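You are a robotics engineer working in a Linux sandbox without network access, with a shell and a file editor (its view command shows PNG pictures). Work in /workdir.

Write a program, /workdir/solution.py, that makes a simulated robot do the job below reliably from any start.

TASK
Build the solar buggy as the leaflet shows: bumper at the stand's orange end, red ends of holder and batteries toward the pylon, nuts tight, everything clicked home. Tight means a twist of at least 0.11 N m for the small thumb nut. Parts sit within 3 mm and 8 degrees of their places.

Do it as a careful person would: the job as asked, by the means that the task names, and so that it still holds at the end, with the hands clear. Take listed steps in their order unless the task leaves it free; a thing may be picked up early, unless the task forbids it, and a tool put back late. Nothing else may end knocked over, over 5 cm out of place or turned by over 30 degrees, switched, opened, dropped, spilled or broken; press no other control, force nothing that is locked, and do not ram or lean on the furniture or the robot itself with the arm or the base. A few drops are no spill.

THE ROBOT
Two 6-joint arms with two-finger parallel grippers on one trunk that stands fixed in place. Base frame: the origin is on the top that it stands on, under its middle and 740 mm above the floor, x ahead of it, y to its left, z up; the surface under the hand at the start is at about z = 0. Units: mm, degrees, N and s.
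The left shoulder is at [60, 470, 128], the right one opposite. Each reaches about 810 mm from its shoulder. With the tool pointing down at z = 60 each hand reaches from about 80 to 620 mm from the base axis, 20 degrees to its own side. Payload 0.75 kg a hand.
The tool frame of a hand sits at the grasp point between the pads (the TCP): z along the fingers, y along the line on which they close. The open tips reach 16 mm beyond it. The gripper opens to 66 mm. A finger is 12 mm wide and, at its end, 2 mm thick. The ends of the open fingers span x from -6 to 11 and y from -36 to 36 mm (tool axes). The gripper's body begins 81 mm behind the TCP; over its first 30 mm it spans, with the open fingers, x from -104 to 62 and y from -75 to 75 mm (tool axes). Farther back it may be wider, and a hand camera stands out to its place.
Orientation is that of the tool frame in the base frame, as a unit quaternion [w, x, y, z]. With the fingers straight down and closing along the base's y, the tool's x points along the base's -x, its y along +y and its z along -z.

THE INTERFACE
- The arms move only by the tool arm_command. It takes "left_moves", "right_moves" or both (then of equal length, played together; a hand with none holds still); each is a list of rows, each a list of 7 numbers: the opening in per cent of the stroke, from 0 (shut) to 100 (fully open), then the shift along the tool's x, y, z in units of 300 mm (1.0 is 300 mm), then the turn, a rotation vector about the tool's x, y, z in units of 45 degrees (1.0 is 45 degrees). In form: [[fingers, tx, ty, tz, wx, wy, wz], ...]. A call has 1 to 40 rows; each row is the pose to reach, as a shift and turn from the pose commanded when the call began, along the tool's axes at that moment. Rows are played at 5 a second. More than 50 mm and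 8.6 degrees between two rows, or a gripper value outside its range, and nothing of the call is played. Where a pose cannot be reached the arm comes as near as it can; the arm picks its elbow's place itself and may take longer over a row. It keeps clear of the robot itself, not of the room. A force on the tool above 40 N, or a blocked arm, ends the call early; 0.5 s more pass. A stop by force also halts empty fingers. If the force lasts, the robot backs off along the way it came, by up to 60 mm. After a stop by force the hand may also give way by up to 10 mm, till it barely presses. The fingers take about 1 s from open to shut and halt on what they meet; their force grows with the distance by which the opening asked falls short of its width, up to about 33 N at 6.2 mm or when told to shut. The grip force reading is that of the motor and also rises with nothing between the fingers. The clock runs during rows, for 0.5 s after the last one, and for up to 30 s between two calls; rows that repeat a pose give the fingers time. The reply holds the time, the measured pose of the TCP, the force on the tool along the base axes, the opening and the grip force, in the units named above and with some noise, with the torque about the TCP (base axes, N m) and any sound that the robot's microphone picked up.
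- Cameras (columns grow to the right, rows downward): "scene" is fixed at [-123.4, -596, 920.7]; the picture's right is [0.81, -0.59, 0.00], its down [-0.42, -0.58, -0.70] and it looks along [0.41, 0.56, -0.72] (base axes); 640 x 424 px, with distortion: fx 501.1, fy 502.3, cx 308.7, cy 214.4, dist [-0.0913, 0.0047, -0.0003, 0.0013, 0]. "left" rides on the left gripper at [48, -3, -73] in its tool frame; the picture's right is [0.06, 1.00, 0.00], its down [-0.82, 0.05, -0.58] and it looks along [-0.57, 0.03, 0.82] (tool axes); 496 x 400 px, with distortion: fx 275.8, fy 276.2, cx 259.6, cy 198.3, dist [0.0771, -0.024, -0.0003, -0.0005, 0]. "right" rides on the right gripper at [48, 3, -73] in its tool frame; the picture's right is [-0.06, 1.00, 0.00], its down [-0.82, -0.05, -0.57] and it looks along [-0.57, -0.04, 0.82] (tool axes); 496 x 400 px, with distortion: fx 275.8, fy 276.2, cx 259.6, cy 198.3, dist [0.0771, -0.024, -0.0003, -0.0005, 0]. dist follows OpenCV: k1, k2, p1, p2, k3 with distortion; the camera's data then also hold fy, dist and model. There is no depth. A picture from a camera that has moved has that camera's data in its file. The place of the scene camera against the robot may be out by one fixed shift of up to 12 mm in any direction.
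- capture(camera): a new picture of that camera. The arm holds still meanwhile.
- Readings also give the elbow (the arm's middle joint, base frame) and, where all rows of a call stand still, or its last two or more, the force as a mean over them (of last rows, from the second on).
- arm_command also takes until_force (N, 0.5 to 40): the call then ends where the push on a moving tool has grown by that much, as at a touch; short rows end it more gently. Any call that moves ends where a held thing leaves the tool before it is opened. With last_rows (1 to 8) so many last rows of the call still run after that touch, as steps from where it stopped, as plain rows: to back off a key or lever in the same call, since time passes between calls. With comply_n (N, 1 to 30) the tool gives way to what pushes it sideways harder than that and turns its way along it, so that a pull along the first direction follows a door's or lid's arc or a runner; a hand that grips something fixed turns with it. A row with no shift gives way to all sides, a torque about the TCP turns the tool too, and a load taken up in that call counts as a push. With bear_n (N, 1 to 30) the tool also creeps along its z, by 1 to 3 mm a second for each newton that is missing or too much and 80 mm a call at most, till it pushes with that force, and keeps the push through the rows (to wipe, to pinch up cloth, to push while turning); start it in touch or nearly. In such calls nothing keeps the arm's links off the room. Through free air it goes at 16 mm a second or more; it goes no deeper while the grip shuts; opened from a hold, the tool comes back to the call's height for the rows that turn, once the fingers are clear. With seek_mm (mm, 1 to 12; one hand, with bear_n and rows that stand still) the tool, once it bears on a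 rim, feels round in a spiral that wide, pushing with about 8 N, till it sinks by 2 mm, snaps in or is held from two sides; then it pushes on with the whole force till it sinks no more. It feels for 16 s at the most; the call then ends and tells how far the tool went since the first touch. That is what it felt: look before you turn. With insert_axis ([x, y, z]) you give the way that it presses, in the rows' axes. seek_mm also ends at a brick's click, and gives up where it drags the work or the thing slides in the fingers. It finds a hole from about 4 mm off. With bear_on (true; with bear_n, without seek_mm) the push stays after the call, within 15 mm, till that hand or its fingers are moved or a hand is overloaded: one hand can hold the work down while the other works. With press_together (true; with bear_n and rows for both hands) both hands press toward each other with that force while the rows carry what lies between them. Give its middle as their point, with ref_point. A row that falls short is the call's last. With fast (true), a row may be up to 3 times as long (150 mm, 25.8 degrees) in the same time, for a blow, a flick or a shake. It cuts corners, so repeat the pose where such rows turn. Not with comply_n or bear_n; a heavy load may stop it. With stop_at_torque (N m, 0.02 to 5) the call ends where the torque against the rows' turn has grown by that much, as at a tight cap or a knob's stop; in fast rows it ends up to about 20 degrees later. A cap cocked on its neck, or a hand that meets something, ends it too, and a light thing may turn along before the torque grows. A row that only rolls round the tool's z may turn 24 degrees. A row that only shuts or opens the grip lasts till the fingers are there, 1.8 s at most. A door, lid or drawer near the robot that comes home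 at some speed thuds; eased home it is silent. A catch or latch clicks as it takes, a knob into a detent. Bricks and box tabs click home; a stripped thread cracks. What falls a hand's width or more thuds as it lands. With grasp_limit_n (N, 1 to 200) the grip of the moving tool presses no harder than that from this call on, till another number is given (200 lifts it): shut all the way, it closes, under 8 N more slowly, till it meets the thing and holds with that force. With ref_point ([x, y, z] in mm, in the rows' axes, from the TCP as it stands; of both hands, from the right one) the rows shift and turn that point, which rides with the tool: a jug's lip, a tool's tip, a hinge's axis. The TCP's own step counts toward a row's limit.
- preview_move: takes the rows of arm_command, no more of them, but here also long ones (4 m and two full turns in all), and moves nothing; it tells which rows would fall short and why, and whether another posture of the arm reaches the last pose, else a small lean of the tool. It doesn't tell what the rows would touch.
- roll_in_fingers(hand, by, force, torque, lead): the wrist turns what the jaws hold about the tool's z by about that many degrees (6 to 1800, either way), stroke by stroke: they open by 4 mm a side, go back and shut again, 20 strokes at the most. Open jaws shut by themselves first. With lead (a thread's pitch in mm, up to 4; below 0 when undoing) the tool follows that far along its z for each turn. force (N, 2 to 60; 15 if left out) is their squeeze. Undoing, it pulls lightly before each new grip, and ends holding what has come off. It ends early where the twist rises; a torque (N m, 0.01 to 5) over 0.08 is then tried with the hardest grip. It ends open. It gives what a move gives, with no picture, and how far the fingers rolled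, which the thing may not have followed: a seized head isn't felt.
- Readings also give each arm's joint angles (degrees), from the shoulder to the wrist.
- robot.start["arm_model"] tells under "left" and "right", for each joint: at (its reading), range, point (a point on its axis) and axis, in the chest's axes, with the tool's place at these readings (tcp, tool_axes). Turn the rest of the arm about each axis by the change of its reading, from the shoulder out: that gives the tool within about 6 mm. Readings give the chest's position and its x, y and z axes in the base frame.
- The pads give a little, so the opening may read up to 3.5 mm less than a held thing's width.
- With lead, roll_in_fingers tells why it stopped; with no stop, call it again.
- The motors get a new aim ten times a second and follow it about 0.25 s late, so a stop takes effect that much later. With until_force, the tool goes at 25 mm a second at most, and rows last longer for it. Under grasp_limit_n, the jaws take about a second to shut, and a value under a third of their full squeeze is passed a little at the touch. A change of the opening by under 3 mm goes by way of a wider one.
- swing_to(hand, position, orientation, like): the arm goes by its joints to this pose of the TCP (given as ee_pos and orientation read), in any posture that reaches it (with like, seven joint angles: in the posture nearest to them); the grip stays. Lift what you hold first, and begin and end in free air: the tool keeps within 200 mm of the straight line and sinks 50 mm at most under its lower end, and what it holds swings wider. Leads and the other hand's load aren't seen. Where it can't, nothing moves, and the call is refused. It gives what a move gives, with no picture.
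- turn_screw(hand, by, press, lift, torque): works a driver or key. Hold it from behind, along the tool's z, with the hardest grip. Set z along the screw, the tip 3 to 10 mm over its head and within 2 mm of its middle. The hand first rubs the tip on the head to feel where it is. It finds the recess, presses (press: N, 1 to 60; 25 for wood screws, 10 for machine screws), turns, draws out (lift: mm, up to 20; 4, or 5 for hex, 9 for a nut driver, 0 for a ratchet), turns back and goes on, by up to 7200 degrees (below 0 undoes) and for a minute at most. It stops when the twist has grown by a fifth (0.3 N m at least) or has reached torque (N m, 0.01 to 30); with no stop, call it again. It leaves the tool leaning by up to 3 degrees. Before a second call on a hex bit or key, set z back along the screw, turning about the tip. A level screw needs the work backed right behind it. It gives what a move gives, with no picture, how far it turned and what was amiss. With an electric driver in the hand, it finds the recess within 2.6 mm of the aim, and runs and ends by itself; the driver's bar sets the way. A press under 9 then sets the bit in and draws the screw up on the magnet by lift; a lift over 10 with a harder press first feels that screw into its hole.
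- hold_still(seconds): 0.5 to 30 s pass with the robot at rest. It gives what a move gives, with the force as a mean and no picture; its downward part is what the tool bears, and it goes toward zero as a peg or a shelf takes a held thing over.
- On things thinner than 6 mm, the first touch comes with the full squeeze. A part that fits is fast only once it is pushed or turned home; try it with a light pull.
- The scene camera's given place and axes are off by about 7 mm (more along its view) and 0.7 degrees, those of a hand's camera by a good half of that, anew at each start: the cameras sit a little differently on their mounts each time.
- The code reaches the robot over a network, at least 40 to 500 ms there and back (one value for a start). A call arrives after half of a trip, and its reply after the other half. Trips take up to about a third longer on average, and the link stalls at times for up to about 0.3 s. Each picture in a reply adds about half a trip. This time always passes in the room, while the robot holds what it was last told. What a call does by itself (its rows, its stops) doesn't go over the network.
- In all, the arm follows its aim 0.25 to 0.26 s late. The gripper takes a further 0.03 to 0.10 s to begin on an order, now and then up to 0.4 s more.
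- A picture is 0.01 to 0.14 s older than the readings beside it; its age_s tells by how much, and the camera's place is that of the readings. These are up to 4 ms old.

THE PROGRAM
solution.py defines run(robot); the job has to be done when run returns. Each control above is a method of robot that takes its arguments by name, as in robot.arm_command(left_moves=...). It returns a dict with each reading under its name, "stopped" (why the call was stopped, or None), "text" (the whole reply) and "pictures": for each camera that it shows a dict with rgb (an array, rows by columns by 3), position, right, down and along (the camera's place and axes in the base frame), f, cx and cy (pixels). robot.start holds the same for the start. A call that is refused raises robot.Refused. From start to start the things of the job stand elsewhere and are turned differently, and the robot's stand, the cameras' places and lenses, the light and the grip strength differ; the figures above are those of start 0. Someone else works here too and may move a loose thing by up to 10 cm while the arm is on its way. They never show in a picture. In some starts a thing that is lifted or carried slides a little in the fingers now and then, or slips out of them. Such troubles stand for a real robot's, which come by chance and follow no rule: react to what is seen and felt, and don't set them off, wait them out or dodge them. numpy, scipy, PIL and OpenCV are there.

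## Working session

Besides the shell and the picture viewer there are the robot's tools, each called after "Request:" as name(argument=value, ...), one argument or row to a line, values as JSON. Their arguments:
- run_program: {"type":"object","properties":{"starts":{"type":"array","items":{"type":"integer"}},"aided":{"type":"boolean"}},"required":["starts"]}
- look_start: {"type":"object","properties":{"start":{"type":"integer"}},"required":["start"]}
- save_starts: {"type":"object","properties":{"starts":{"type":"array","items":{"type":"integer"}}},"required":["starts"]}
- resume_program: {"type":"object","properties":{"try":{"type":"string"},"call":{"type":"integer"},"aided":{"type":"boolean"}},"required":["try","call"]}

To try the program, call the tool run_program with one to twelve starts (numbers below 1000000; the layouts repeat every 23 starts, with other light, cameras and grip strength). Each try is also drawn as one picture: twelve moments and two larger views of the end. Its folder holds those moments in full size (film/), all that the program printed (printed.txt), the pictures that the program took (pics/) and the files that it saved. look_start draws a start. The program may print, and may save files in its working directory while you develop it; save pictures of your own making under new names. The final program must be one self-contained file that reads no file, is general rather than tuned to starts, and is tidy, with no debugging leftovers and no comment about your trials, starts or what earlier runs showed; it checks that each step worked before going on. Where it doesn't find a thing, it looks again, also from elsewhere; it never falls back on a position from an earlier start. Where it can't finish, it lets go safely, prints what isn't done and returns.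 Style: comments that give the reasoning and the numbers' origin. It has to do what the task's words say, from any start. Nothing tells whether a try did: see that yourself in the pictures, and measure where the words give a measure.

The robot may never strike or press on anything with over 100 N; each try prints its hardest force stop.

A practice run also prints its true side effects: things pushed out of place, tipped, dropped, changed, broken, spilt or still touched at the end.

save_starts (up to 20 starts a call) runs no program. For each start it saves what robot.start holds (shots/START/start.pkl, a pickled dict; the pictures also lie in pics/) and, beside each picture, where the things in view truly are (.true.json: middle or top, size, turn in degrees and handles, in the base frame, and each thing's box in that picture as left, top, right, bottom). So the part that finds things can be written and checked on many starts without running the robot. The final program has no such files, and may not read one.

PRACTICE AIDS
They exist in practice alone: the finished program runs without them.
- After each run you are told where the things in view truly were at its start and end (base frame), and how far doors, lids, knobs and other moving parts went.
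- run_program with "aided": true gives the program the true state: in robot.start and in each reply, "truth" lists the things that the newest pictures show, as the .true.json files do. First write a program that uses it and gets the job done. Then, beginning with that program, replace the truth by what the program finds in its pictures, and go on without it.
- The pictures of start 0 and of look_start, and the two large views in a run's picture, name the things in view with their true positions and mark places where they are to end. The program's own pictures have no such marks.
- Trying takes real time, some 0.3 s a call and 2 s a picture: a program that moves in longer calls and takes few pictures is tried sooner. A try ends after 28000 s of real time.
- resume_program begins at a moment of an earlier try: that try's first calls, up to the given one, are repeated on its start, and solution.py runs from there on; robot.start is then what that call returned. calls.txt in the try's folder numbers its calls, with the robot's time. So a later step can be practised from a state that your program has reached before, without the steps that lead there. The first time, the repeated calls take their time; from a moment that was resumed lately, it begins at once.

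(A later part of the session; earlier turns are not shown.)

```bash
cd /workdir; ls; ls src exp tmp | head -150; wc -l src/*.py solution.py; cat build.py; cat exp/steps.py
```

```text
build.py
exp
pics
runs
shots
solution.py
src
start0
tmp
exp:
dev.py
hyst.py
hyst2.py
nut.py
orbit.py
prop.py
steps.py
survey.py

src:
a_geometry.py
b_solids.py
c_parts.py
d_vision.py
e_arm.py
f_world.py
g_plan.py
h_table.py
i_build.py

tmp:
T_axle.pkl
T_battery.pkl
T_buggy.pkl
T_clip.pkl
T_holder.pkl
T_motor.pkl
T_nut.pkl
T_panel.pkl
T_pylon.pkl
T_spacer.pkl
T_switch.pkl
ba0.pkl
ba6.pkl
c1.py
c2.py
cal.pkl
cam.py
cams.pkl
chart.pkl
core.py
data.py
dry.py
fake.py
fing.py
fing2.py
kin.py
lg.sh
m.png
m1.png
m2.png
mont.py
mounts.pkl
obs.pkl
par.pkl
par2.pkl
plot.py
prop.npy
propT.pkl
s1.py
s2.py
s3.py
s4.py
s5.py
s6.py
s7.py
sh2.py
shapes.py
show.py
v1.py
v2.py
v3.py
v4.py
v5.py
w1.py
w2.py
w3.py
w4.py
w5.py
w6.py
x1.py
x2.py
x3.log
x3.py
x4.py
x5.py
x6.log
x6.py
y1.py
y2.py
y3.py
y4.py
y5.py
y6.py
y7.py
y8.py
z1.py
z2.py
    86 src/a_geometry.py
   143 src/b_solids.py
   159 src/c_parts.py
   309 src/d_vision.py
   235 src/e_arm.py
   354 src/f_world.py
   302 src/g_plan.py
   159 src/h_table.py
   325 src/i_build.py
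  2134 solution.py
  4206 total
"""build.py                       -> final solution (dev lines stripped)
build.py exp/x.py [last] [run state]  -> dev solution, optionally resuming from runs/<run>/state_<state>.pkl"""
import glob,sys,re,pickle,zlib,base64
src=''.join(open(f).read() for f in sorted(glob.glob('src/[a-y]_*.py')))
if len(sys.argv)==1:
    src=open('src/_head.py').read()+src+open('src/z_run.py').read()
    src=''.join(l for l in src.splitlines(True) if not l.rstrip().endswith('# dev'))
else:
    state=None
    if len(sys.argv)>3:
        raw=open(glob.glob(f'runs/{sys.argv[3]}*')[0]+f'/state_{sys.argv[4]}.pkl','rb').read();state=base64.b64encode(zlib.compress(raw));print('resume call',pickle.loads(raw)['n'])
    src+=f'\nSTATE={state!r}\nLAST={int(sys.argv[2]) if len(sys.argv)>2 else 99}\n'+open('exp/dev.py').read()+open(sys.argv[1]).read()
open('solution.py','w').write(src);compile(src,'s','exec')
def run(robot):
    try:
        b=begin(robot)
        for step in STEPS[len(b.built):LAST]:
            note('=====',len(b.built),step.kind.name,'t',round(SPY.t),'real',round(time.time()-SPY.t0))
            b.perform(step);save(len(b.built))
    except Exception:
        note(traceback.format_exc()[-900:]);pickle.dump(SPY.recs,open('recs.pkl','wb'))
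```

Request:
resume_program(
  try="019_start3",
  call=542,
  aided=true,
)

```text
start 3: the program ran to its end; ended at 2240 s after 409 calls; force stops 0; side effects: buggy motor is still touched; picture: runs/021_start3/film.png
truly, at the start (base frame, mm): buggy chassis middle [206.0, -108.0, 28.0], turned -90.0 degrees; wheel axle middle [427.0, -36.0, 22.0], turned -95.0 degrees; wheel axle middle [188.0, 209.0, 22.0], turned -65.0 degrees; panel spacer middle [192.0, -283.0, 18.0], turned 176.0 degrees; panel spacer middle [368.0, -469.0, 18.0], turned 171.0 degrees; roof panel middle [486.0, -224.0, 14.0], turned -86.0 degrees; buggy motor middle [358.0, -355.0, 8.0], turned 172.0 degrees; axle keeper middle [226.0, 112.0, 5.0], turned -92.0 degrees; axle keeper middle [546.0, 316.0, 5.0], turned -119.0 degrees; bumper middle [319.0, 216.0, 7.0], turned -127.0 degrees; twin cell holder middle [614.0, 224.0, 9.0], turned -168.0 degrees; solar battery middle [406.0, 145.0, 7.0], turned 32.0 degrees; solar battery middle [474.0, 81.0, 7.0], turned 77.0 degrees; switch block middle [264.0, -258.0, 9.0], turned -92.0 degrees; small thumb nut middle [360.0, -227.0, 7.0], turned -74.0 degrees; small thumb nut middle [312.0, -271.0, 7.0], turned -54.0 degrees
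truly, at the end (base frame, mm): buggy chassis middle [335.0, -60.0, 48.0], turned -90.0 degrees; wheel axle middle [334.0, -146.0, 31.0], turned -90.0 degrees; wheel axle middle [334.0, 36.0, 31.0], turned 90.0 degrees; roof panel middle [334.0, -58.0, 62.0], turned 91.0 degrees; buggy motor middle [331.0, 13.0, 123.0], turned 180.0 degrees; axle keeper middle [335.0, -146.0, 43.0], turned -90.0 degrees; axle keeper middle [335.0, 36.0, 43.0], turned 90.0 degrees; bumper middle [335.0, -168.0, 31.0], turned -89.0 degrees; small thumb nut middle [335.0, -100.0, 70.0], turned 69.0 degrees; small thumb nut middle [335.0, -16.0, 70.0], turned 111.0 degrees; motor pylon middle [335.0, 8.0, 58.0], turned -90.0 degrees; saddle clip middle [530.0, -319.0, 10.0], turned 139.0 degrees; pusher propeller middle [434.0, -352.0, 7.0], turned -102.0 degrees; cell rest middle [495.0, 232.0, 3.0], turned -90.0 degrees; buggy leaflet middle [638.0, -62.0, 133.0], turned -92.0 degrees; blue scoop middle [344.0, 326.0, 26.0], turned -90.0 degrees
the buggy can't be made out; trying again
the motor won't go into its place; trying again
```

```bash
cd /workdir; cat tmp/lg.sh; W=170 tmp/lg.sh 021_start3 13 19 hover | head -300
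```

```text
#!/bin/bash
# lg.sh RUN_start FROMSTEP [TOSTEP] [extra filter]
awk -v a="$2" -v b="${3:-99}" '/=====/{k=$3} k>=a&&k<=b' /workdir/runs/$1/log.txt | grep -v -E "travel|steady|opened|at grasp| base |${4:-zzzz}" | sed 's/stopped in row//;s/; the commanded.*//;s/np.float64//g;s/  */ /g' | cut -c1-${W:-130}
542 ===== 13 nut t 0 real 0
542 plan nut right True 1.06 [ 362.57 -231.54] 32.60 32.60 [0. 0.] [ 0. 0. 20.]
553 shut 19.90 20.60 [1.01 1.17 1.5 ]
555 in hand [0.88 0.88 0.88 0.89 0.88] 35 [ 0.02 -0.07 0.12] [0.15 0.52 0.01]
563 off [-0.65 0.79 15.42] [-0.28 0.16 0.07]
565 off [-0.04 0.01 15.79] [-0.02 -0.28 0.23]
566 in [ 0. -0.12 8.57] [ 0.7 -0.3 7.5] 19.90 
567 moved 3.50 [-0.5 -1.03 4.42] [0.2 0.3 1.7] 
570 nut 4.50 0.90 [0.61 0.6 4.23] [-0.46 -0.46 0.49] [([335.0, -100.0, 75.0], 87.0)]
576 stroke False 139.30 19.90 [-1.04 -0.3 -2.05]
579 nut 3.88 0.88 [0.21 0.36 4.51] [-0.17 1.24 -1.4 ] [([335.0, -100.0, 75.0], 173.0)]
586 stroke False 139.41 19.90 [-0.04 -0.35 -1.1 ]
589 nut 3.26 0.85 [0.08 0.28 4.01] [-2.49 0.01 -1.46] [([335.0, -99.0, 74.0], -98.0)]
597 stroke False 139.19 20.30 [ 0.16 -1.25 -0.35]
600 nut 2.64 0.89 [0.01 0.25 3.5 ] [-2.27 -0.48 -1.84] [([335.0, -100.0, 73.0], -12.0)]
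608 stroke False 139.28 20.30 [ 0.1 -0.16 -0.52]
611 nut 2.02 0.84 [0.06 0.24 2.88] [-1.72 0.37 -0.94] [([335.0, -100.0, 73.0], 71.0)]
619 stroke False 139.40 20.30 [ 0.01 0.25 -0.43]
622 nut 1.40 0.89 [0.15 0.34 2.14] [-1.91 -0.31 -2.44] [([335.0, -100.0, 72.0], 152.0)]
630 stroke False 139.49 19.90 [0.11 0.14 0.98]
633 nut 0.78 0.88 [0.17 0.46 1.39] [-1.74 -0.55 -0.38] [([335.0, -100.0, 72.0], -126.0)]
636 stroke False 139.39 20.30 [ 0.49 -0.57 0.67]
639 nut 0.15 0.88 [0.11 0.26 0.81] [-2.15 -0.19 -0.92] [([335.0, -100.0, 71.0], -42.0)]
643 ! 19 (right hand): the torque grew by the amount asked
643 stroke True 120.81 20.30 [ 0.43 -0.37 -0.33]
646 nut -0.43 0.88 [0.06 0.21 0.55] [-0.28 -0.69 0. ] [([335.0, -100.0, 70.0], 72.0)]
651 ! 3 (right hand): the torque grew by the amount asked
651 stroke True -108.30 20.30 [ 1.15 -0.49 -0.22]
653 ! 3 (right hand): the torque grew by the amount asked
653 tighten True 4.51 [-1.3 -0.8 -3.1]
656 seated 0.96 [0.06 0.15 0.7 ] [-0.63 -0.6 0.05]
656 ===== 14 nut t 1466 real 218
656 plan nut right True 1.92 [ 314.6 -275.63] 32.60 32.60 [0. 0.] [ 0. 0. 20.]
664 shut 19.50 20.60 [-1.76 0.72 0.63]
666 in hand [0.87 0.87 0.87 0.88 0.87] 34 [-0.13 -0.02 0.12] [ 0.04 -0.17 0. ]
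677 off [-1.71 0.28 16.29] [0.11 0.12 0.1 ]
683 off [-0.16 -0.06 16.73] [ 0.11 0.25 -0.12]
684 in [0.17 1.2 9.53] [ 1.2 -1. 7.7] 19.50 
685 ! 10 (right hand): it sank and bears again, or is held from two sides
685 sought 14 [0.25 0.12 4.25] [3. 3.2 7.8] 19.50 
688 nut 4.50 0.85 [ 0.15 -0.13 5.22] [-1.86 -1.23 3.44] [([335.0, -16.0, 75.0], 133.0)]
695 stroke False 139.40 19.90 [-0.53 0.78 -0.33]
698 nut 3.88 0.88 [ 0.09 -0.17 4.51] [-1.68 0.14 -1.26] [([335.0, -16.0, 75.0], -148.0)]
706 stroke False 139.31 19.90 [-0.64 1.03 -0.18]
709 nut 3.26 0.85 [-0.04 -0.21 4.08] [-1.53 0.81 -1.37] [([335.0, -16.0, 74.0], -60.0)]
715 stroke False 139.30 19.90 [-0.09 0.42 -1.61]
718 nut 2.64 0.85 [-0.28 0.12 3.28] [-0.17 -1.24 -3.28] [([335.0, -15.0, 73.0], 29.0)]
724 stroke False 139.40 20.30 [ 0.43 -0.53 -0.89]
727 nut 2.02 0.85 [-0.15 0.04 2.57] [-1.54 -0.27 -2.97] [([335.0, -16.0, 73.0], 114.0)]
732 stroke False 139.49 20.30 [0.37 0.59 1.33]
735 nut 1.40 0.87 [-0.1 0.14 1.89] [-1.28 -0.11 0.52] [([335.0, -16.0, 72.0], -164.0)]
738 stroke False 139.48 20.30 [ 0.38 -0.22 -2.84]
741 nut 0.77 0.86 [0.03 0.15 1.33] [-2.36 -0.59 -3.36] [([335.0, -16.0, 72.0], -82.0)]
746 stroke False 139.41 19.90 [-0.62 0.51 -0.41]
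749 nut 0.15 0.86 [ 0.03 -0.02 0.77] [-1.51 0.13 -1.59] [([335.0, -16.0, 71.0], 0.0)]
757 ! 8 (right hand): the torque grew by the amount asked
757 stroke True -41.09 19.90 [-1.6 1.46 -3.03]
759 tighten False 99.11 [-0.3 -2. -1.5]
762 nut -0.07 0.82 [-0.05 0.26 0.08] [ 0.97 0.73 -2.79] [([335.0, -16.0, 71.0], 171.0)]
766 ! 6 (right hand): the torque grew by the amount asked
766 stroke True -70.40 19.90 [-0.59 0.37 1.22]
768 ! 5 (right hand): the torque grew by the amount asked
768 tighten True 9.08 [2.9 6.6 7.2]
771 seated 0.91 [-0.09 0.35 1.06] [-1.36 0.06 0.01]
771 ===== 15 pylon t 1748 real 531
771 plan pylon right True 2.63 [ 411.48 -180.91] 40 40 [10. 10.] [-2.33 0. 69.52]
780 shut 26.90 28 [-0.31 0.69 1.7 ]
782 in hand [0.61 0.61 0.61 0.34 0.35] 199 [-0.43 -0.08 0.2 ] [ 0.78 0.07 -0.1 ]
793 off [ 0.9 0.99 14.19] [ 0.03 -0.3 0.04]
798 off [ 0.04 -0.35 12.96] [ 0.12 -0.27 0.01]
799 in [-0.51 -0.02 2.71] [-1.3 -3.2 1.6] 26.90 
800 moved -1.00 [-0.65 0.36 1.57] [ 1.3 -0.2 1.5] 
801 ! snap 
801 pressed 14 [ 0.2 1.17 -0.11] [ 0.6 -5.5 15.4] 26.90 snap
804 seated 0.50 [-0.99 0.02 0.62] [-0.07 1.16 -0.06]
804 ===== 16 motor t 1821 real 591
804 plan motor right True 8.77 [ 360.2 -363.48] 31.80 31.80 [10. 10.] [-1.29 0. 20.93]
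815 shut 18.30 19.80 [-1.2 0.59 -0.15]
817 in hand [0.7 0.71 0.71 0.71 0.41] 137 [ 0.84 -0.06 0.94] [ 0.18 -4.38 0.15]
826 off [-0.47 -0.94 11.22] [-0.05 -0.1 0.13]
833 off [-1.77 1.13 8.84] [-0.22 0. 0.25]
839 off [ 0.22 -0.31 10.78] [-0.07 -0.23 -0.17]
840 in [0.44 0.83 0.46] [0.5 0. 1.7] 18.30 
841 moved -1.00 [0.39 0.93 0.09] [-4.6 -7.9 1.9] 
842 pressed 14 [ 0.76 1.36 -0.49] [-1.2 -7.7 18.9] 18.30 
843 pressed 24 [ 1.08 1.59 -0.84] [ -5.3 -15. 25.1] 18.30 
844 eased [ 2.75 4.02 -3.38] 
846 sought 20 [-2.84 3.83 -0.67] [ 2.1 -8. 6.3] 19.90 
847 moved 1.83 [-3.01 3.97 -0.42] [ 1.6 -8.2 3.7] 
848 moved 2.08 [-2.3 4.08 -0.67] [8.4 0.1 9.6] 
850 SLID [0.49] 149 [ 3.86 0.55 -1.65] [ -1.94 -11.94 4.9 ]
850 TROUBLE the buggy can't be made out [326.89 12.31 114.7 ]
853 SLID [0.77 0.78 0.78 0.4 ] 138 [-0.4 -0.51 -3.81] [-0.65 -9.99 -3.26]
855 put down [ 1.59 -2.56 -2. ]
857 plan motor left True 7.15 [127.28 39.58] 31.80 31.80 [0. 0.] [-3.6 0. 19.5]
866 shut 18.30 19.80 [-0.73 -0.11 0.73]
868 in hand [0.7 0.7 0.7 0.35 0.42] 193 [ 0.08 0.02 -0.13] [ 0. -1.56 0.12]
878 off [-1.43 -0.19 10.59] [-0.35 -0.02 -0.2 ]
885 off [-1.31 0.76 4.38] [-0.07 -0.42 0.04]
890 off [-0.41 -0.25 8.98] [ 0.04 -0.2 0.21]
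891 in [-0.62 0.21 2.22] [ 2.9 -5.8 12.6] 18.30 
892 moved -1.00 [-0.65 0.38 2.22] [ 4. -6.4 12.8] 
893 pressed 14 [-0.5 0.03 2.27] [ 1.6 -3.7 16.3] 18.30 
894 pressed 24 [0. 0.1 2.31] [-2.2 4.3 27.1] 18.30 
895 eased [ 0.19 -1.7 -2.36] 
897 sought 20 [ 1.26 -1.68 -2.35] [ 3.1 -5.6 17.5] 18.30 
898 moved 0.15 [ 1.31 -1.83 -2.23] [-4.2 8.1 6.8] 
899 moved 0.27 [ 1.22 -1.71 -2.23] [-3.5 7.8 7.5] 
901 SLID [0.69] 191 [-1.65 -0.01 -1.79] [-0.34 -2.3 0.29]
908 off [-0.64 1.52 8.8 ] [-0.12 -0.09 0.12]
914 off [-0.18 -0.5 11.07] [0.25 0.23 0.21]
915 in [-1.12 -0.98 4.25] [ 2.1 -2. 12.8] 18.30 
916 sought 14 [-1.1 0.31 0.26] [-2.4 6.1 11.8] 18.30 
917 moved -1.00 [-1.08 0.42 -0.04] [ 2.9 0.1 19.1] 
918 pressed 14 [-1.04 0.39 -0.07] [ 1.8 2.7 15.6] 18.30 
919 pressed 24 [-0.68 0.36 -0.24] [ 0.4 6. 27.5] 18.30 
920 eased [-0.66 0.39 -0.17] 
922 sought 20 [-1.05 0.2 -0.18] [-2. 4.4 12.1] 18.30 
923 moved 2.32 [-0.87 0.1 -0.21] [-6.1 9.7 5.2] 
924 moved 2.29 [-0.76 0.06 -0.2 ] [-6.5 10.5 5.7] 
926 SLID [0.68] 189 [-0.23 0.03 -0.84] [-0.31 4.46 -0.17]
932 slid near the seat
934 SLID [0.66] 183 [-0.05 0.04 -0.4 ] [-0.28 1.68 0.04]
939 off [-0.34 0.03 10.5 ] [-0.17 -0.17 -0.34]
940 in [-0.68 -0.93 6.23] [ 4.3 -7.8 2.3] 18.30 
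941 sought 14 [-3.73 2.21 1.11] [ 4. -4.5 13.8] 18.30 
942 moved -1.00 [-3.62 2.18 1. ] [ 1.3 -1. 16.3] 
943 pressed 14 [-3.57 2.1 0.96] [ 3. -2. 17.1] 18.30 
944 pressed 24 [-3.36 1.67 0.9 ] [ 1.7 0.3 27.9] 18.30 
945 eased [-1.76 1.4 1.17] 
947 sought 20 [-2.85 1.44 1.15] [-1.9 6.8 7.5] 18.30 
948 moved 3.65 [-2.79 1.36 1.27] [-1.5 8. 4.3] 
949 moved 3.77 [-2.8 1.3 1.26] [-1.2 7.9 4.3] 
950 TROUBLE the motor won't go into its place [333.96 6.3 110.27]
951 Traceback (most recent call last):
 File "solution.py", line 2066, in perform
 return self.seat(step, end)
 ~~~~~~~~~^^^^^^^^^^^
 File "solution.py", line 2027, in seat
 raise Trouble("the %s won't go into its place" % step.kind.name)
<run_path>.Trouble: the motor won't go into its place

During handling of the above exception, another exception occurred:

Traceback (most recent call last):
 File "solution.py", line 2132, in run
 b.perform(step);save(len(b.built))
 ~~~~~~~~~^^^^^^
 File "solution.py", line 2071, in perform
 self.recover(step)
 ~~~~~~~~~~~~^^^^^^
 File "solution.py", line 2054, in recover
 self.put_down(self.planner(step).stopover(None, load.rest, held)[2], load.rest)
 ~~~~~~~~~~~~~~~~~~~~~~~~~~~~~~~~~~~~~~~~~~~~~~~~~~^^^
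TypeError: 'NoneType' object is not subscriptable
```

```bash
cd /workdir; cat src/a_geometry.py src/b_solids.py src/c_parts.py
```

```text
import functools
import itertools
import math

import cv2
import numpy as np
from scipy.spatial import ConvexHull
from scipy.spatial.transform import Rotation

# ------------------------------------------------------------------ geometry
# A pose is a 4 x 4 matrix in mm. A twist is (shift in mm, rotation vector in
# radians), both along the axes of the pose that it changes.

DEG = math.pi / 180


def unit(v):
    v = np.asarray(v, float)
    return v / np.maximum(np.linalg.norm(v, axis=-1, keepdims=True), 1e-12)


def turn(rotvec):
    return cv2.Rodrigues(np.asarray(rotvec, float))[0]


def rotvec(matrix):
    return Rotation.from_matrix(matrix[:3, :3]).as_rotvec()


def pose(position=(0, 0, 0), axes=None):
    out = np.eye(4)
    out[:3, 3] = position
    if axes is not None:
        out[:3, :3] = axes
    return out


def shift(x=0.0, y=0.0, z=0.0):
    return pose((x, y, z))


def spin(axis, degrees):
    return pose(axes=turn(np.eye(3)["xyz".index(axis)] * degrees * DEG))


def inverse(t):
    return pose(-t[:3, :3].T @ t[:3, 3], t[:3, :3].T)


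def apply(t, points):
    return np.asarray(points, float) @ t[:3, :3].T + t[:3, 3]


def twisted(t, twist):
    return t @ pose(twist[:3], turn(twist[3:]))


def twist_between(a, b):
    d = inverse(a) @ b
    return np.r_[d[:3, 3], rotvec(d)]


def carry_twist(t):
    """Maps a twist of a frame to the twist of a second one fixed in it at t."""
    r, (x, y, z) = t[:3, :3].T, t[:3, 3]
    out = np.zeros((6, 6))
    out[:3, :3] = out[3:, 3:] = r
    out[:3, 3:] = -r @ np.array([[0, -z, y], [z, 0, -x], [-y, x, 0]])
    return out


def spread(mm, degrees):
    """Covariance of a twist from its standard deviations."""
    return np.diag(np.r_[np.ones(3) * mm, np.ones(3) * degrees * DEG] ** 2)


def heading(t):
    return math.degrees(math.atan2(t[1, 0], t[0, 0]))


def on_table(x, y, yaw, z=0.0):
    return shift(x, y, z) @ spin("z", yaw)


def angle_between(a, b):
    return math.degrees(math.acos(np.clip(unit(a) @ unit(b), -1, 1)))


# -------------------------------------------------------------------- solids
# Every thing is a union of boxes and cylinders. A piece is (round?, pose of
# its middle, half sizes, paint); a cylinder's axis is its own z.

# Paints as (red, green, blue), white balanced, with the table at 170.
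PAINTS = {
    "table": (170, 170, 170), "teal": (52, 125, 125), "orange": (205, 115, 55),
    "blue": (70, 110, 190), "yellow": (205, 170, 45), "pink": (195, 115, 145),
    "purple": (105, 60, 145), "green": (60, 145, 80), "red": (190, 60, 60),
    "black": (62, 62, 66), "hole": (25, 25, 25), "white": (195, 195, 195),
    "steel": (150, 150, 152), "slate": (105, 115, 130), "wood": (200, 175, 130),
    "cell": (75, 90, 120), "grey": (125, 125, 130), "brass": (150, 125, 75), "pale": (180, 180, 180),
}
PAINT_INDEX = {name: k for k, name in enumerate(PAINTS)}
# Brightness and two colour differences: linear, so that blur leaves edges in place.
TO_FEATURES = np.array([[1 / 3, 1 / 3, 1 / 3], [0.7, -0.7, 0], [0.4, 0.4, -0.8]], np.float32)
PAINT_FEATURES = np.array(list(PAINTS.values()), np.float32) @ TO_FEATURES.T


def box(x, y, z, paint, frame=np.eye(4)):
    """Each of x, y, z is a range, or a number for a range symmetric about 0."""
    ends = np.array([(-v, v) if np.isscalar(v) else sorted(v) for v in (x, y, z)], float)
    return [(False, frame @ pose(ends.mean(1)), (ends[:, 1] - ends[:, 0]) / 2, paint)]


def rod(axis, through, span, radius, paint):
    """A cylinder along x, y or z; through gives its place on the other two axes."""
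    low, high = (-span, span) if np.isscalar(span) else sorted(span)
    middle = np.insert(np.array(through, float), "xyz".index(axis), (low + high) / 2)
    lay = {"x": spin("y", 90), "y": spin("x", -90), "z": np.eye(4)}[axis]
    return [(True, pose(middle) @ lay, np.array([radius, radius, (high - low) / 2]), paint)]


def bore(x, y, z, radius):
    """A hole shows as a dark disc on the face that it opens in."""
    return rod("z", (x, y), (z - 0.02, z + 0.02), radius, "hole")


def moved(pieces, t):
    return [(is_round, t @ frame, half, paint) for is_round, frame, half, paint in pieces]


def mirrored(pieces, axes):
    """The pieces together with their mirror images across the named axes."""
    for axis in axes:
        flip = np.diag([-1.0 if name == axis else 1.0 for name in "xyzw"])
        pieces = pieces + [(r, flip @ frame @ np.diag([-1.0, 1, 1, 1]), half, paint)
                           for r, frame, half, paint in pieces]
    return pieces


class Solid:
    def __init__(self, pieces):
        self.round = np.array([p[0] for p in pieces])
        self.frames = np.array([p[1] for p in pieces])
        self.halves = np.array([p[2] for p in pieces])
        self.paints = np.array([PAINT_INDEX[p[3]] for p in pieces])
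        signs = np.array(list(itertools.product((-1, 1), repeat=3)))
        self.corners = np.concatenate([apply(f, signs * h) for f, h in zip(self.frames, self.halves)])
        self.low, self.high = self.corners.min(0), self.corners.max(0)
        self.middle = (self.low + self.high) / 2
        self.radius = np.linalg.norm(self.high - self.low) / 2
        self._fixed_edges = {}

    @staticmethod
    def _line(a, b, step):
        count = max(1, round(np.linalg.norm(b - a) / (3 * step)))
        along = (np.arange(3 * count) + 0.5) / (3 * count)
        return a + along[:, None] * (b - a), np.tile(unit(b - a), (3 * count, 1))

    def edges(self, eye, step):
        """Points about a step apart on all edges, in runs of three, and their tangents."""
        if step not in self._fixed_edges:
            found = []
            for is_round, frame, half in zip(self.round, self.frames, self.halves):
                if is_round:
                    count = 3 * max(6, round(2 * math.pi * half[0] / (3 * step)))
                    a = np.arange(count) * 2 * math.pi / count
                    tangent = np.c_[-np.sin(a), np.cos(a), 0 * a] @ frame[:3, :3].T
                    for z in (-half[2], half[2])[bool(half[2] < 0.1):]:
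                        rim = np.c_[half[0] * np.cos(a), half[0] * np.sin(a), 0 * a + z]
                        found.append((apply(frame, rim), tangent))
                    continue
                for k, u, v in itertools.product(range(3), (-1, 1), (-1, 1)):
                    thin = half[(k + 1) % 3] < 0.1 and u < 0 or half[(k + 2) % 3] < 0.1 and v < 0
                    if half[k] > 0.7 * step and not thin:
                        ends = [np.roll([s, u, v], k) * half for s in (-1, 1)]
                        found.append(self._line(*apply(frame, ends), step))
            self._fixed_edges[step] = [tuple(np.concatenate(v) for v in zip(*found))] if found else []
        found = list(self._fixed_edges[step])
        for frame, half in zip(self.frames[self.round], self.halves[self.round]):
            x, y, _ = apply(inverse(frame), eye)
            if half[2] > 0.7 * step and math.hypot(x, y) > half[0]:
                for side in (-1, 1):
                    a = math.atan2(y, x) + side * math.acos(half[0] / math.hypot(x, y))
                    ends = [(half[0] * math.cos(a), half[0] * math.sin(a), s * half[2]) for s in (-1, 1)]
                    found.append(self._line(*apply(frame, ends), step))
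        return [np.concatenate(v) for v in zip(*found)]

    def cast(self, eye, rays):
        """First hit of unit rays from the eye: distance (inf for none), paint and normal."""
        depth = np.full(len(rays), np.inf)
        paint, normal = np.zeros(len(rays), int), np.zeros((len(rays), 3))
        to_middle = self.frames[:, :3, 3] - eye
        reach = (to_middle ** 2).sum(1) - (self.halves ** 2).sum(1)
        along = rays @ to_middle.T
        ray, piece = np.nonzero(along * np.abs(along) >= reach - 1e6 * (reach < 0))
        if not len(ray):
            return depth, paint, normal
        axes, half, is_round = self.frames[piece, :3, :3], self.halves[piece], self.round[piece]
        o = -np.einsum("mij,mi->mj", self.frames[:, :3, :3], to_middle)[piece]
        d = np.einsum("nij,ni->nj", axes, rays[ray])
        d[np.abs(d) < 1e-9] = 1e-9
        near, far = (-o - half * np.sign(d)) / d, (-o + half * np.sign(d)) / d
        a, b = (d[:, :2] ** 2).sum(1), (o[:, :2] * d[:, :2]).sum(1)
        square = b * b - a * ((o[:, :2] ** 2).sum(1) - half[:, 0] ** 2)
        root = np.sqrt(np.maximum(square, 0))
        near[is_round, :2] = ((-b - root) / a)[is_round, None]
        far[is_round, :2] = ((-b + root) / a)[is_round, None]
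        enter = near.max(1)
        hits = np.flatnonzero((enter < far.min(1)) & (enter > 0))
        hits = hits[np.argsort(-enter[hits])]
        first = np.full(len(rays), -1)
        first[ray[hits]] = hits
        seen = first >= 0
        k = first[seen]
        face = near[k].argmax(1)
        local = -np.eye(3)[face] * np.sign(d[k])
        wall = is_round[k] & (face < 2)
        local[wall] = unit((o[k] + d[k] * enter[k, None])[wall] * [1, 1, 0])
        depth[seen], paint[seen] = enter[k], self.paints[piece[k]]
        normal[seen] = np.einsum("nij,nj->ni", axes[k], local)
        return depth, paint, normal

    def distance(self, points):
        """How far each point lies outside (negative: inside)."""
        local = np.einsum("mij,nmi->nmj", self.frames[:, :3, :3], points[:, None] - self.frames[:, :3, 3])
        over = np.abs(local) - self.halves
        over[:, self.round, 0] = np.hypot(*local[:, self.round, :2].transpose(2, 0, 1)) - self.halves[self.round, 0]
        over[:, self.round, 1] = -1e3
        return (np.linalg.norm(np.maximum(over, 0), axis=2) + np.minimum(over.max(2), 0)).min(1)


# --------------------------------------------------------------------- parts
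# Sizes in mm, measured from close pictures of the kit. Each part's origin is the
# middle of its underside, with x toward the bumper once it is built in.

# A finger is a wedge: rows of (z, x from, x to, thickness) in the tool frame.
FINGER = [(16, -1.4, 8.6, 2), (-20, -14.4, 16, 17.5), (-48, -25.3, 30.7, 23), (-66, -30.3, 34.7, 24)]


class Rest:
    """A way to lie on the table: the pose, the paint that shows best, and the least turn that looks the same."""

    def __init__(self, t, key, symmetry):
        self.pose, self.key, self.symmetry = t, key, symmetry


class Kind:
    """colours: the paints that tell it apart, the plainest first. symmetry: the least turn about its z
    that leaves it the same (0: any). rolls: the axis of a part that may lie rolled by any angle."""

    def __init__(self, name, pieces, colours, symmetry, count=1, raised=0.0, rolls=None):
        self.name, self.solid, self.colours, self.count = name, Solid(pieces), colours.split(), count
        self.pieces, self.symmetry = pieces, symmetry
        self.rests = [Rest(shift(z=raised), colours.split()[0], symmetry)]
        self.twins = [spin("z", angle) for angle in range(0, 360, symmetry or 360)]
        self.axis = "z" if symmetry == 0 else rolls

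    def may_fall(self, *downs, key=None):
        """Adds the rests that a dropped part can come to: the hull's stable faces toward these directions."""
        faces = ConvexHull(self.solid.corners)
        for down in downs:
            corners = faces.points[faces.simplices]
            areas = np.linalg.norm(np.cross(corners[:, 1] - corners[:, 0], corners[:, 2] - corners[:, 0]), axis=1)
            face = faces.equations[np.argmax(areas * (faces.equations[:, :3] @ down > 0.95))]
            axis = np.cross(face[:3], (0, 0, -1))
            tipped = pose(axes=turn((unit(axis) if axis.any() else np.eye(3)[0]) * angle_between(face[:3], (0, 0, -1)) * DEG))
            x, y, _ = apply(tipped, self.solid.middle)
            self.rests.append(Rest(shift(-x, -y, -face[3]) @ tipped, key or self.colours[0], self.symmetry if down[2] else 360))

    def rolled(self, degrees):
        """A turn about the axis of a round part."""
        through = self.solid.middle * [0, 0, 1]
        return pose(through) @ spin(self.axis, degrees) @ pose(-through)

    def nearest_twin(self, t, reference):
        """Of the poses that look like t, the one nearest the reference."""
        options = [t @ twin for twin in self.twins]
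        if self.axis:
            i, j = np.roll([1, 2, 0], -"xyz".index(self.axis))[:2]
            offs = [option[:3, :3].T @ reference[:3, :3] for option in options]
            options = [option @ self.rolled(math.atan2(r[j, i] - r[i, j], r[i, i] + r[j, j]) / DEG)
                       for option, r in zip(options, offs)]
        return max(options, key=lambda option: (option[:3, :3] * reference[:3, :3]).sum())


def pocket(x, half_x, half_y, top):
    """Its rim is bevelled inside, which leads a part in from about 1.5 mm off."""
    walls = [piece for thick, z in ((2.1, top - 1.4), (0.9, top))
             for piece in mirrored(box((half_x - thick, half_x), half_y, (DECK, z), "teal"), "x")
             + mirrored(box(half_x - thick, (half_y - thick, half_y), (DECK, z), "teal"), "y")]
    return moved(walls, shift(x))


DECK, BLOCK_TOP, POST_TOP, STAND_TOP = 3.9, 17.9, 55.0, 20.0
FRONT_AXLE, REAR_AXLE, BUMPER_PEGS, SWITCH_POCKET, PYLON_POCKET, BAY, POST = 85.5, -96.5, 107.4, 60.2, -68.6, -2.6, 42.0

AXLE_BLOCKS = (mirrored(box((3.2, 11.9), (20, 28), (DECK, BLOCK_TOP), "teal") + box((0, 3.2), (20, 28), (DECK, 9), "teal"), "xy")
               + rod("z", (8, 24), (BLOCK_TOP, 23.4), 1.8, "teal") + rod("z", (-8, -24), (BLOCK_TOP, 23.4), 1.8, "teal"))
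CHASSIS = Kind("chassis", (
    box(116, 29, (0, DECK), "teal") + box((100.1, 114.4), 28.1, (DECK, DECK + 0.04), "orange")
    + mirrored(rod("z", (BUMPER_PEGS, 16), (DECK, 13.2), 2.3, "teal") + box((BAY - 33.7, BAY + 33.7), (26.3, 29), (DECK, 11.7), "teal")
               + box((-56, 51.8), (8.8, 11.3), (DECK, DECK + 0.04), "orange"), "y")
    + moved(AXLE_BLOCKS, shift(FRONT_AXLE)) + moved(AXLE_BLOCKS, shift(REAR_AXLE))
    + pocket(SWITCH_POCKET, 8.5, 13.7, 9.3) + pocket(PYLON_POCKET, 12.6, 14.8, 11.7)
    + moved(mirrored(rod("z", (20, 0), (DECK, 11.3), 2.3, "teal") + rod("z", (POST, 0), (DECK, 42), 2.5, "teal")
                     + rod("z", (POST, 0), (42, POST_TOP), 2.5, "steel"), "x"), shift(BAY))), "teal orange", 360)


def stand_end(sign, paint):
    return (box((sign * 117.4, sign * 119.5), 32.5, (STAND_TOP, 25.8), paint)
            + mirrored(box((sign * 60, sign * 117.4), (30.5, 32.5), (STAND_TOP, 25.8), paint), "y")
            + box((sign * 119.5, sign * 132.4), 7.8, (0, 2), "steel"))


STAND = Kind("stand", box((-119.5, 90.4), 32.5, (0, STAND_TOP), "wood") + box((90.4, 119.5), 32.5, (0, STAND_TOP), "orange")
             + stand_end(1, "orange") + stand_end(-1, "grey"), "wood orange", 360)
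WHEEL = 21.6
AXLE = Kind("axle", moved(rod("y", (0, 0), 17.9, 6, "yellow") + rod("y", (0, 0), 35.9, 1.5, "steel") + mirrored(
    rod("y", (0, 0), (35.9, 45.4), WHEEL, "black") + rod("y", (0, 0), (35.85, 45.45), 15, "yellow"), "y"),
    shift(z=WHEEL)), "yellow black", 180, count=2, rolls="y")
KEEPER = Kind("keeper", box(12, 28, (0, 10), "blue") + bore(8, 24, 10, 2.1) + bore(-8, -24, 10, 2.1), "blue", 180, count=2)
BUMPER = Kind("bumper", box(7, 28, (0, 14), "orange") + mirrored(bore(0, 16, 14, 2.6), "y"), "orange", 180)
SWITCH = Kind("switch", box(5.9, 10.9, (0, 14.9), "black") + box(4, 7, (14.9, 17.7), "red"), "red black", 180)
HOLDER = Kind("holder", (
    box(29.4, 25, (0, 2.2), "black") + mirrored(box((13.2, 29.4), 7.5, (2.2, 9.1), "black") + bore(20, 0, 9.1, 2.9), "x")
    + mirrored(box((13.1, 29.4), (23, 25), (2.2, 9.1), "black") + box((26, 29.4), (7.5, 23), (2.2, 9.1), "black"), "xy")
    + mirrored(box((26, 29.4), (7.5, 22.6), (9.1, 17.7), "black") + box((-29.4, -26), (7.5, 22.6), (9.1, 17.7), "red")
               + box((-22.2, -13.8), (13.9, 16.3), (2.2, 2.24), "white") + box((-19.2, -16.8), (10.9, 19.3), (2.2, 2.24), "white"), "y")),
    "black red", 360)
BATTERY = Kind("battery", rod("x", (0, 7), (-15, 24.8), 7, "green") + rod("x", (0, 7), (-23.4, -15), 7, "red"),
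               "green red", 360, count=2, rolls="x")
SPACER = Kind("spacer", rod("z", (0, 0), (0, 36), 7, "pink") + bore(0, 0, 36, 2.9), "pink", 0, count=2)
PANEL = Kind("panel", (
    box(52, 27.9, (0, 3.5), "black") + mirrored(bore(POST, 0, 3.5, 3), "x") + box(33.6, 25.2, (3.5, 3.65), "cell")
    + mirrored(box((7.7, 9.3), (1, 24), (3.65, 3.7), "white") + box((24.8, 26.4), (1, 24), (3.65, 3.7), "white"), "xy")),
    "cell", 180, raised=12.0)
NUT = Kind("nut", rod("z", (0, 0), (0, 3.2), 4.5, "orange") + rod("z", (0, 0), (3.2, 13.1), 10.3, "orange") + bore(0, 0, 13.1, 2.8),
           "orange", 0, count=2)
PYLON = Kind("pylon", (
    box(9.9, 11.9, (0, 9.6), "pale") + box(6.6, 7.7, (9.6, 57.7), "pale") + box(15.8, 14, (57.7, 60.3), "white")
    + mirrored(box((6.5, 15.8), (10.7, 14), (60.3, 65.5), "white") + box((13.1, 15.8), (5.7, 10.7), (60.3, 67), "white"), "xy")),
    "white", 180)


def motor_body(span, paint):
    return box(span, 6.6, (0, 15), paint) + mirrored(rod("x", (2.4, 7.5), span, 7.5, paint), "y")


MOTOR = Kind("motor", (
    motor_body((-12.4, 7.6), "slate") + motor_body((7.6, 12.4), "black") + box((12.4, 14.8), 4.3, (2.7, 12.3), "black")
    + rod("x", (0, 7.5), (-14.3, -12.4), 3, "slate") + rod("x", (0, 7.5), (-17, -14.3), 3, "brass")
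    + rod("x", (0, 7.5), (-23.9, -17), 0.95, "white") + mirrored(box((-5, 1.7), (1.7, 4.1), (15, 15.04), "hole"), "y")), "slate black", 360)
CLIP = Kind("clip", box(5.9, 13.5, (15.5, 18.4), "yellow") + mirrored(box(5.9, (10.5, 13.5), (0, 15.5), "yellow"), "y"), "yellow", 180)


def petal(rim, middle):
    """A twisted blade: narrow strips along its rim, and a disc that fills it."""
    pieces = moved(rod("z", (0, 0), 0.5, 11, "purple"), pose(middle, turn([0.22, 0.1, 0])))
    for a, b in zip(np.array(rim), np.array(rim[1:])):
        along, normal = unit(b - a), unit(np.cross(b - a, middle - a))
        pieces += box((0, np.linalg.norm(b - a)), (0, 6.5), 0.5, "purple", pose(a, np.c_[along, np.cross(normal, along), normal]))
    return pieces


PETAL = petal([(9.7, 2, 5.5), (32.8, 5.3, 1.2), (34.1, 9.8, 2), (31.7, 20, 4.7), (27, 28.5, 6.7), (20.3, 34.3, 7.9),
               (13.6, 35.9, 8.2), (8.4, 32.6, 8.3), (4.7, 25.4, 8.4), (1.6, 10.4, 7.8)], np.array([17.5, 18, 6.2]))
PROPELLER = Kind("propeller", rod("z", (0, 0), (0, 9), 10.5, "purple") + rod("z", (0, 0), (9, 12), 6.5, "purple")
                 + [piece for k in range(4) for piece in moved(PETAL, spin("z", 90 * k))], "purple", 90)

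ON_END, ON_SIDE, UPSIDE_DOWN = (1, 0, 0), (0, 1, 0), (0, 0, 1)
KEEPER.may_fall(UPSIDE_DOWN, ON_END)
BUMPER.may_fall(ON_END)
SWITCH.may_fall(ON_END, ON_SIDE, key="black")
HOLDER.may_fall(UPSIDE_DOWN)
SPACER.may_fall(ON_END)
PANEL.may_fall((0, 0, -1))
NUT.may_fall(UPSIDE_DOWN, ON_END)
PYLON.may_fall(ON_END, ON_SIDE)
CLIP.may_fall(ON_END, ON_SIDE, UPSIDE_DOWN)

# Large and plain ones first: what they cover can't be mistaken for a later one.
PARTS = [CHASSIS, AXLE, PANEL, PROPELLER, KEEPER, HOLDER, BATTERY, BUMPER, SPACER, NUT, CLIP, SWITCH, PYLON, MOTOR]
LEAFLET_LEAN = 63.0


def leaflet(width):
    """The sheet and the space under it, from the middle of its front edge."""
    return Kind("leaflet", box((0, 330), width / 2, (-130, 0), "white", spin("y", -LEAFLET_LEAN)), "paper", 360)
```

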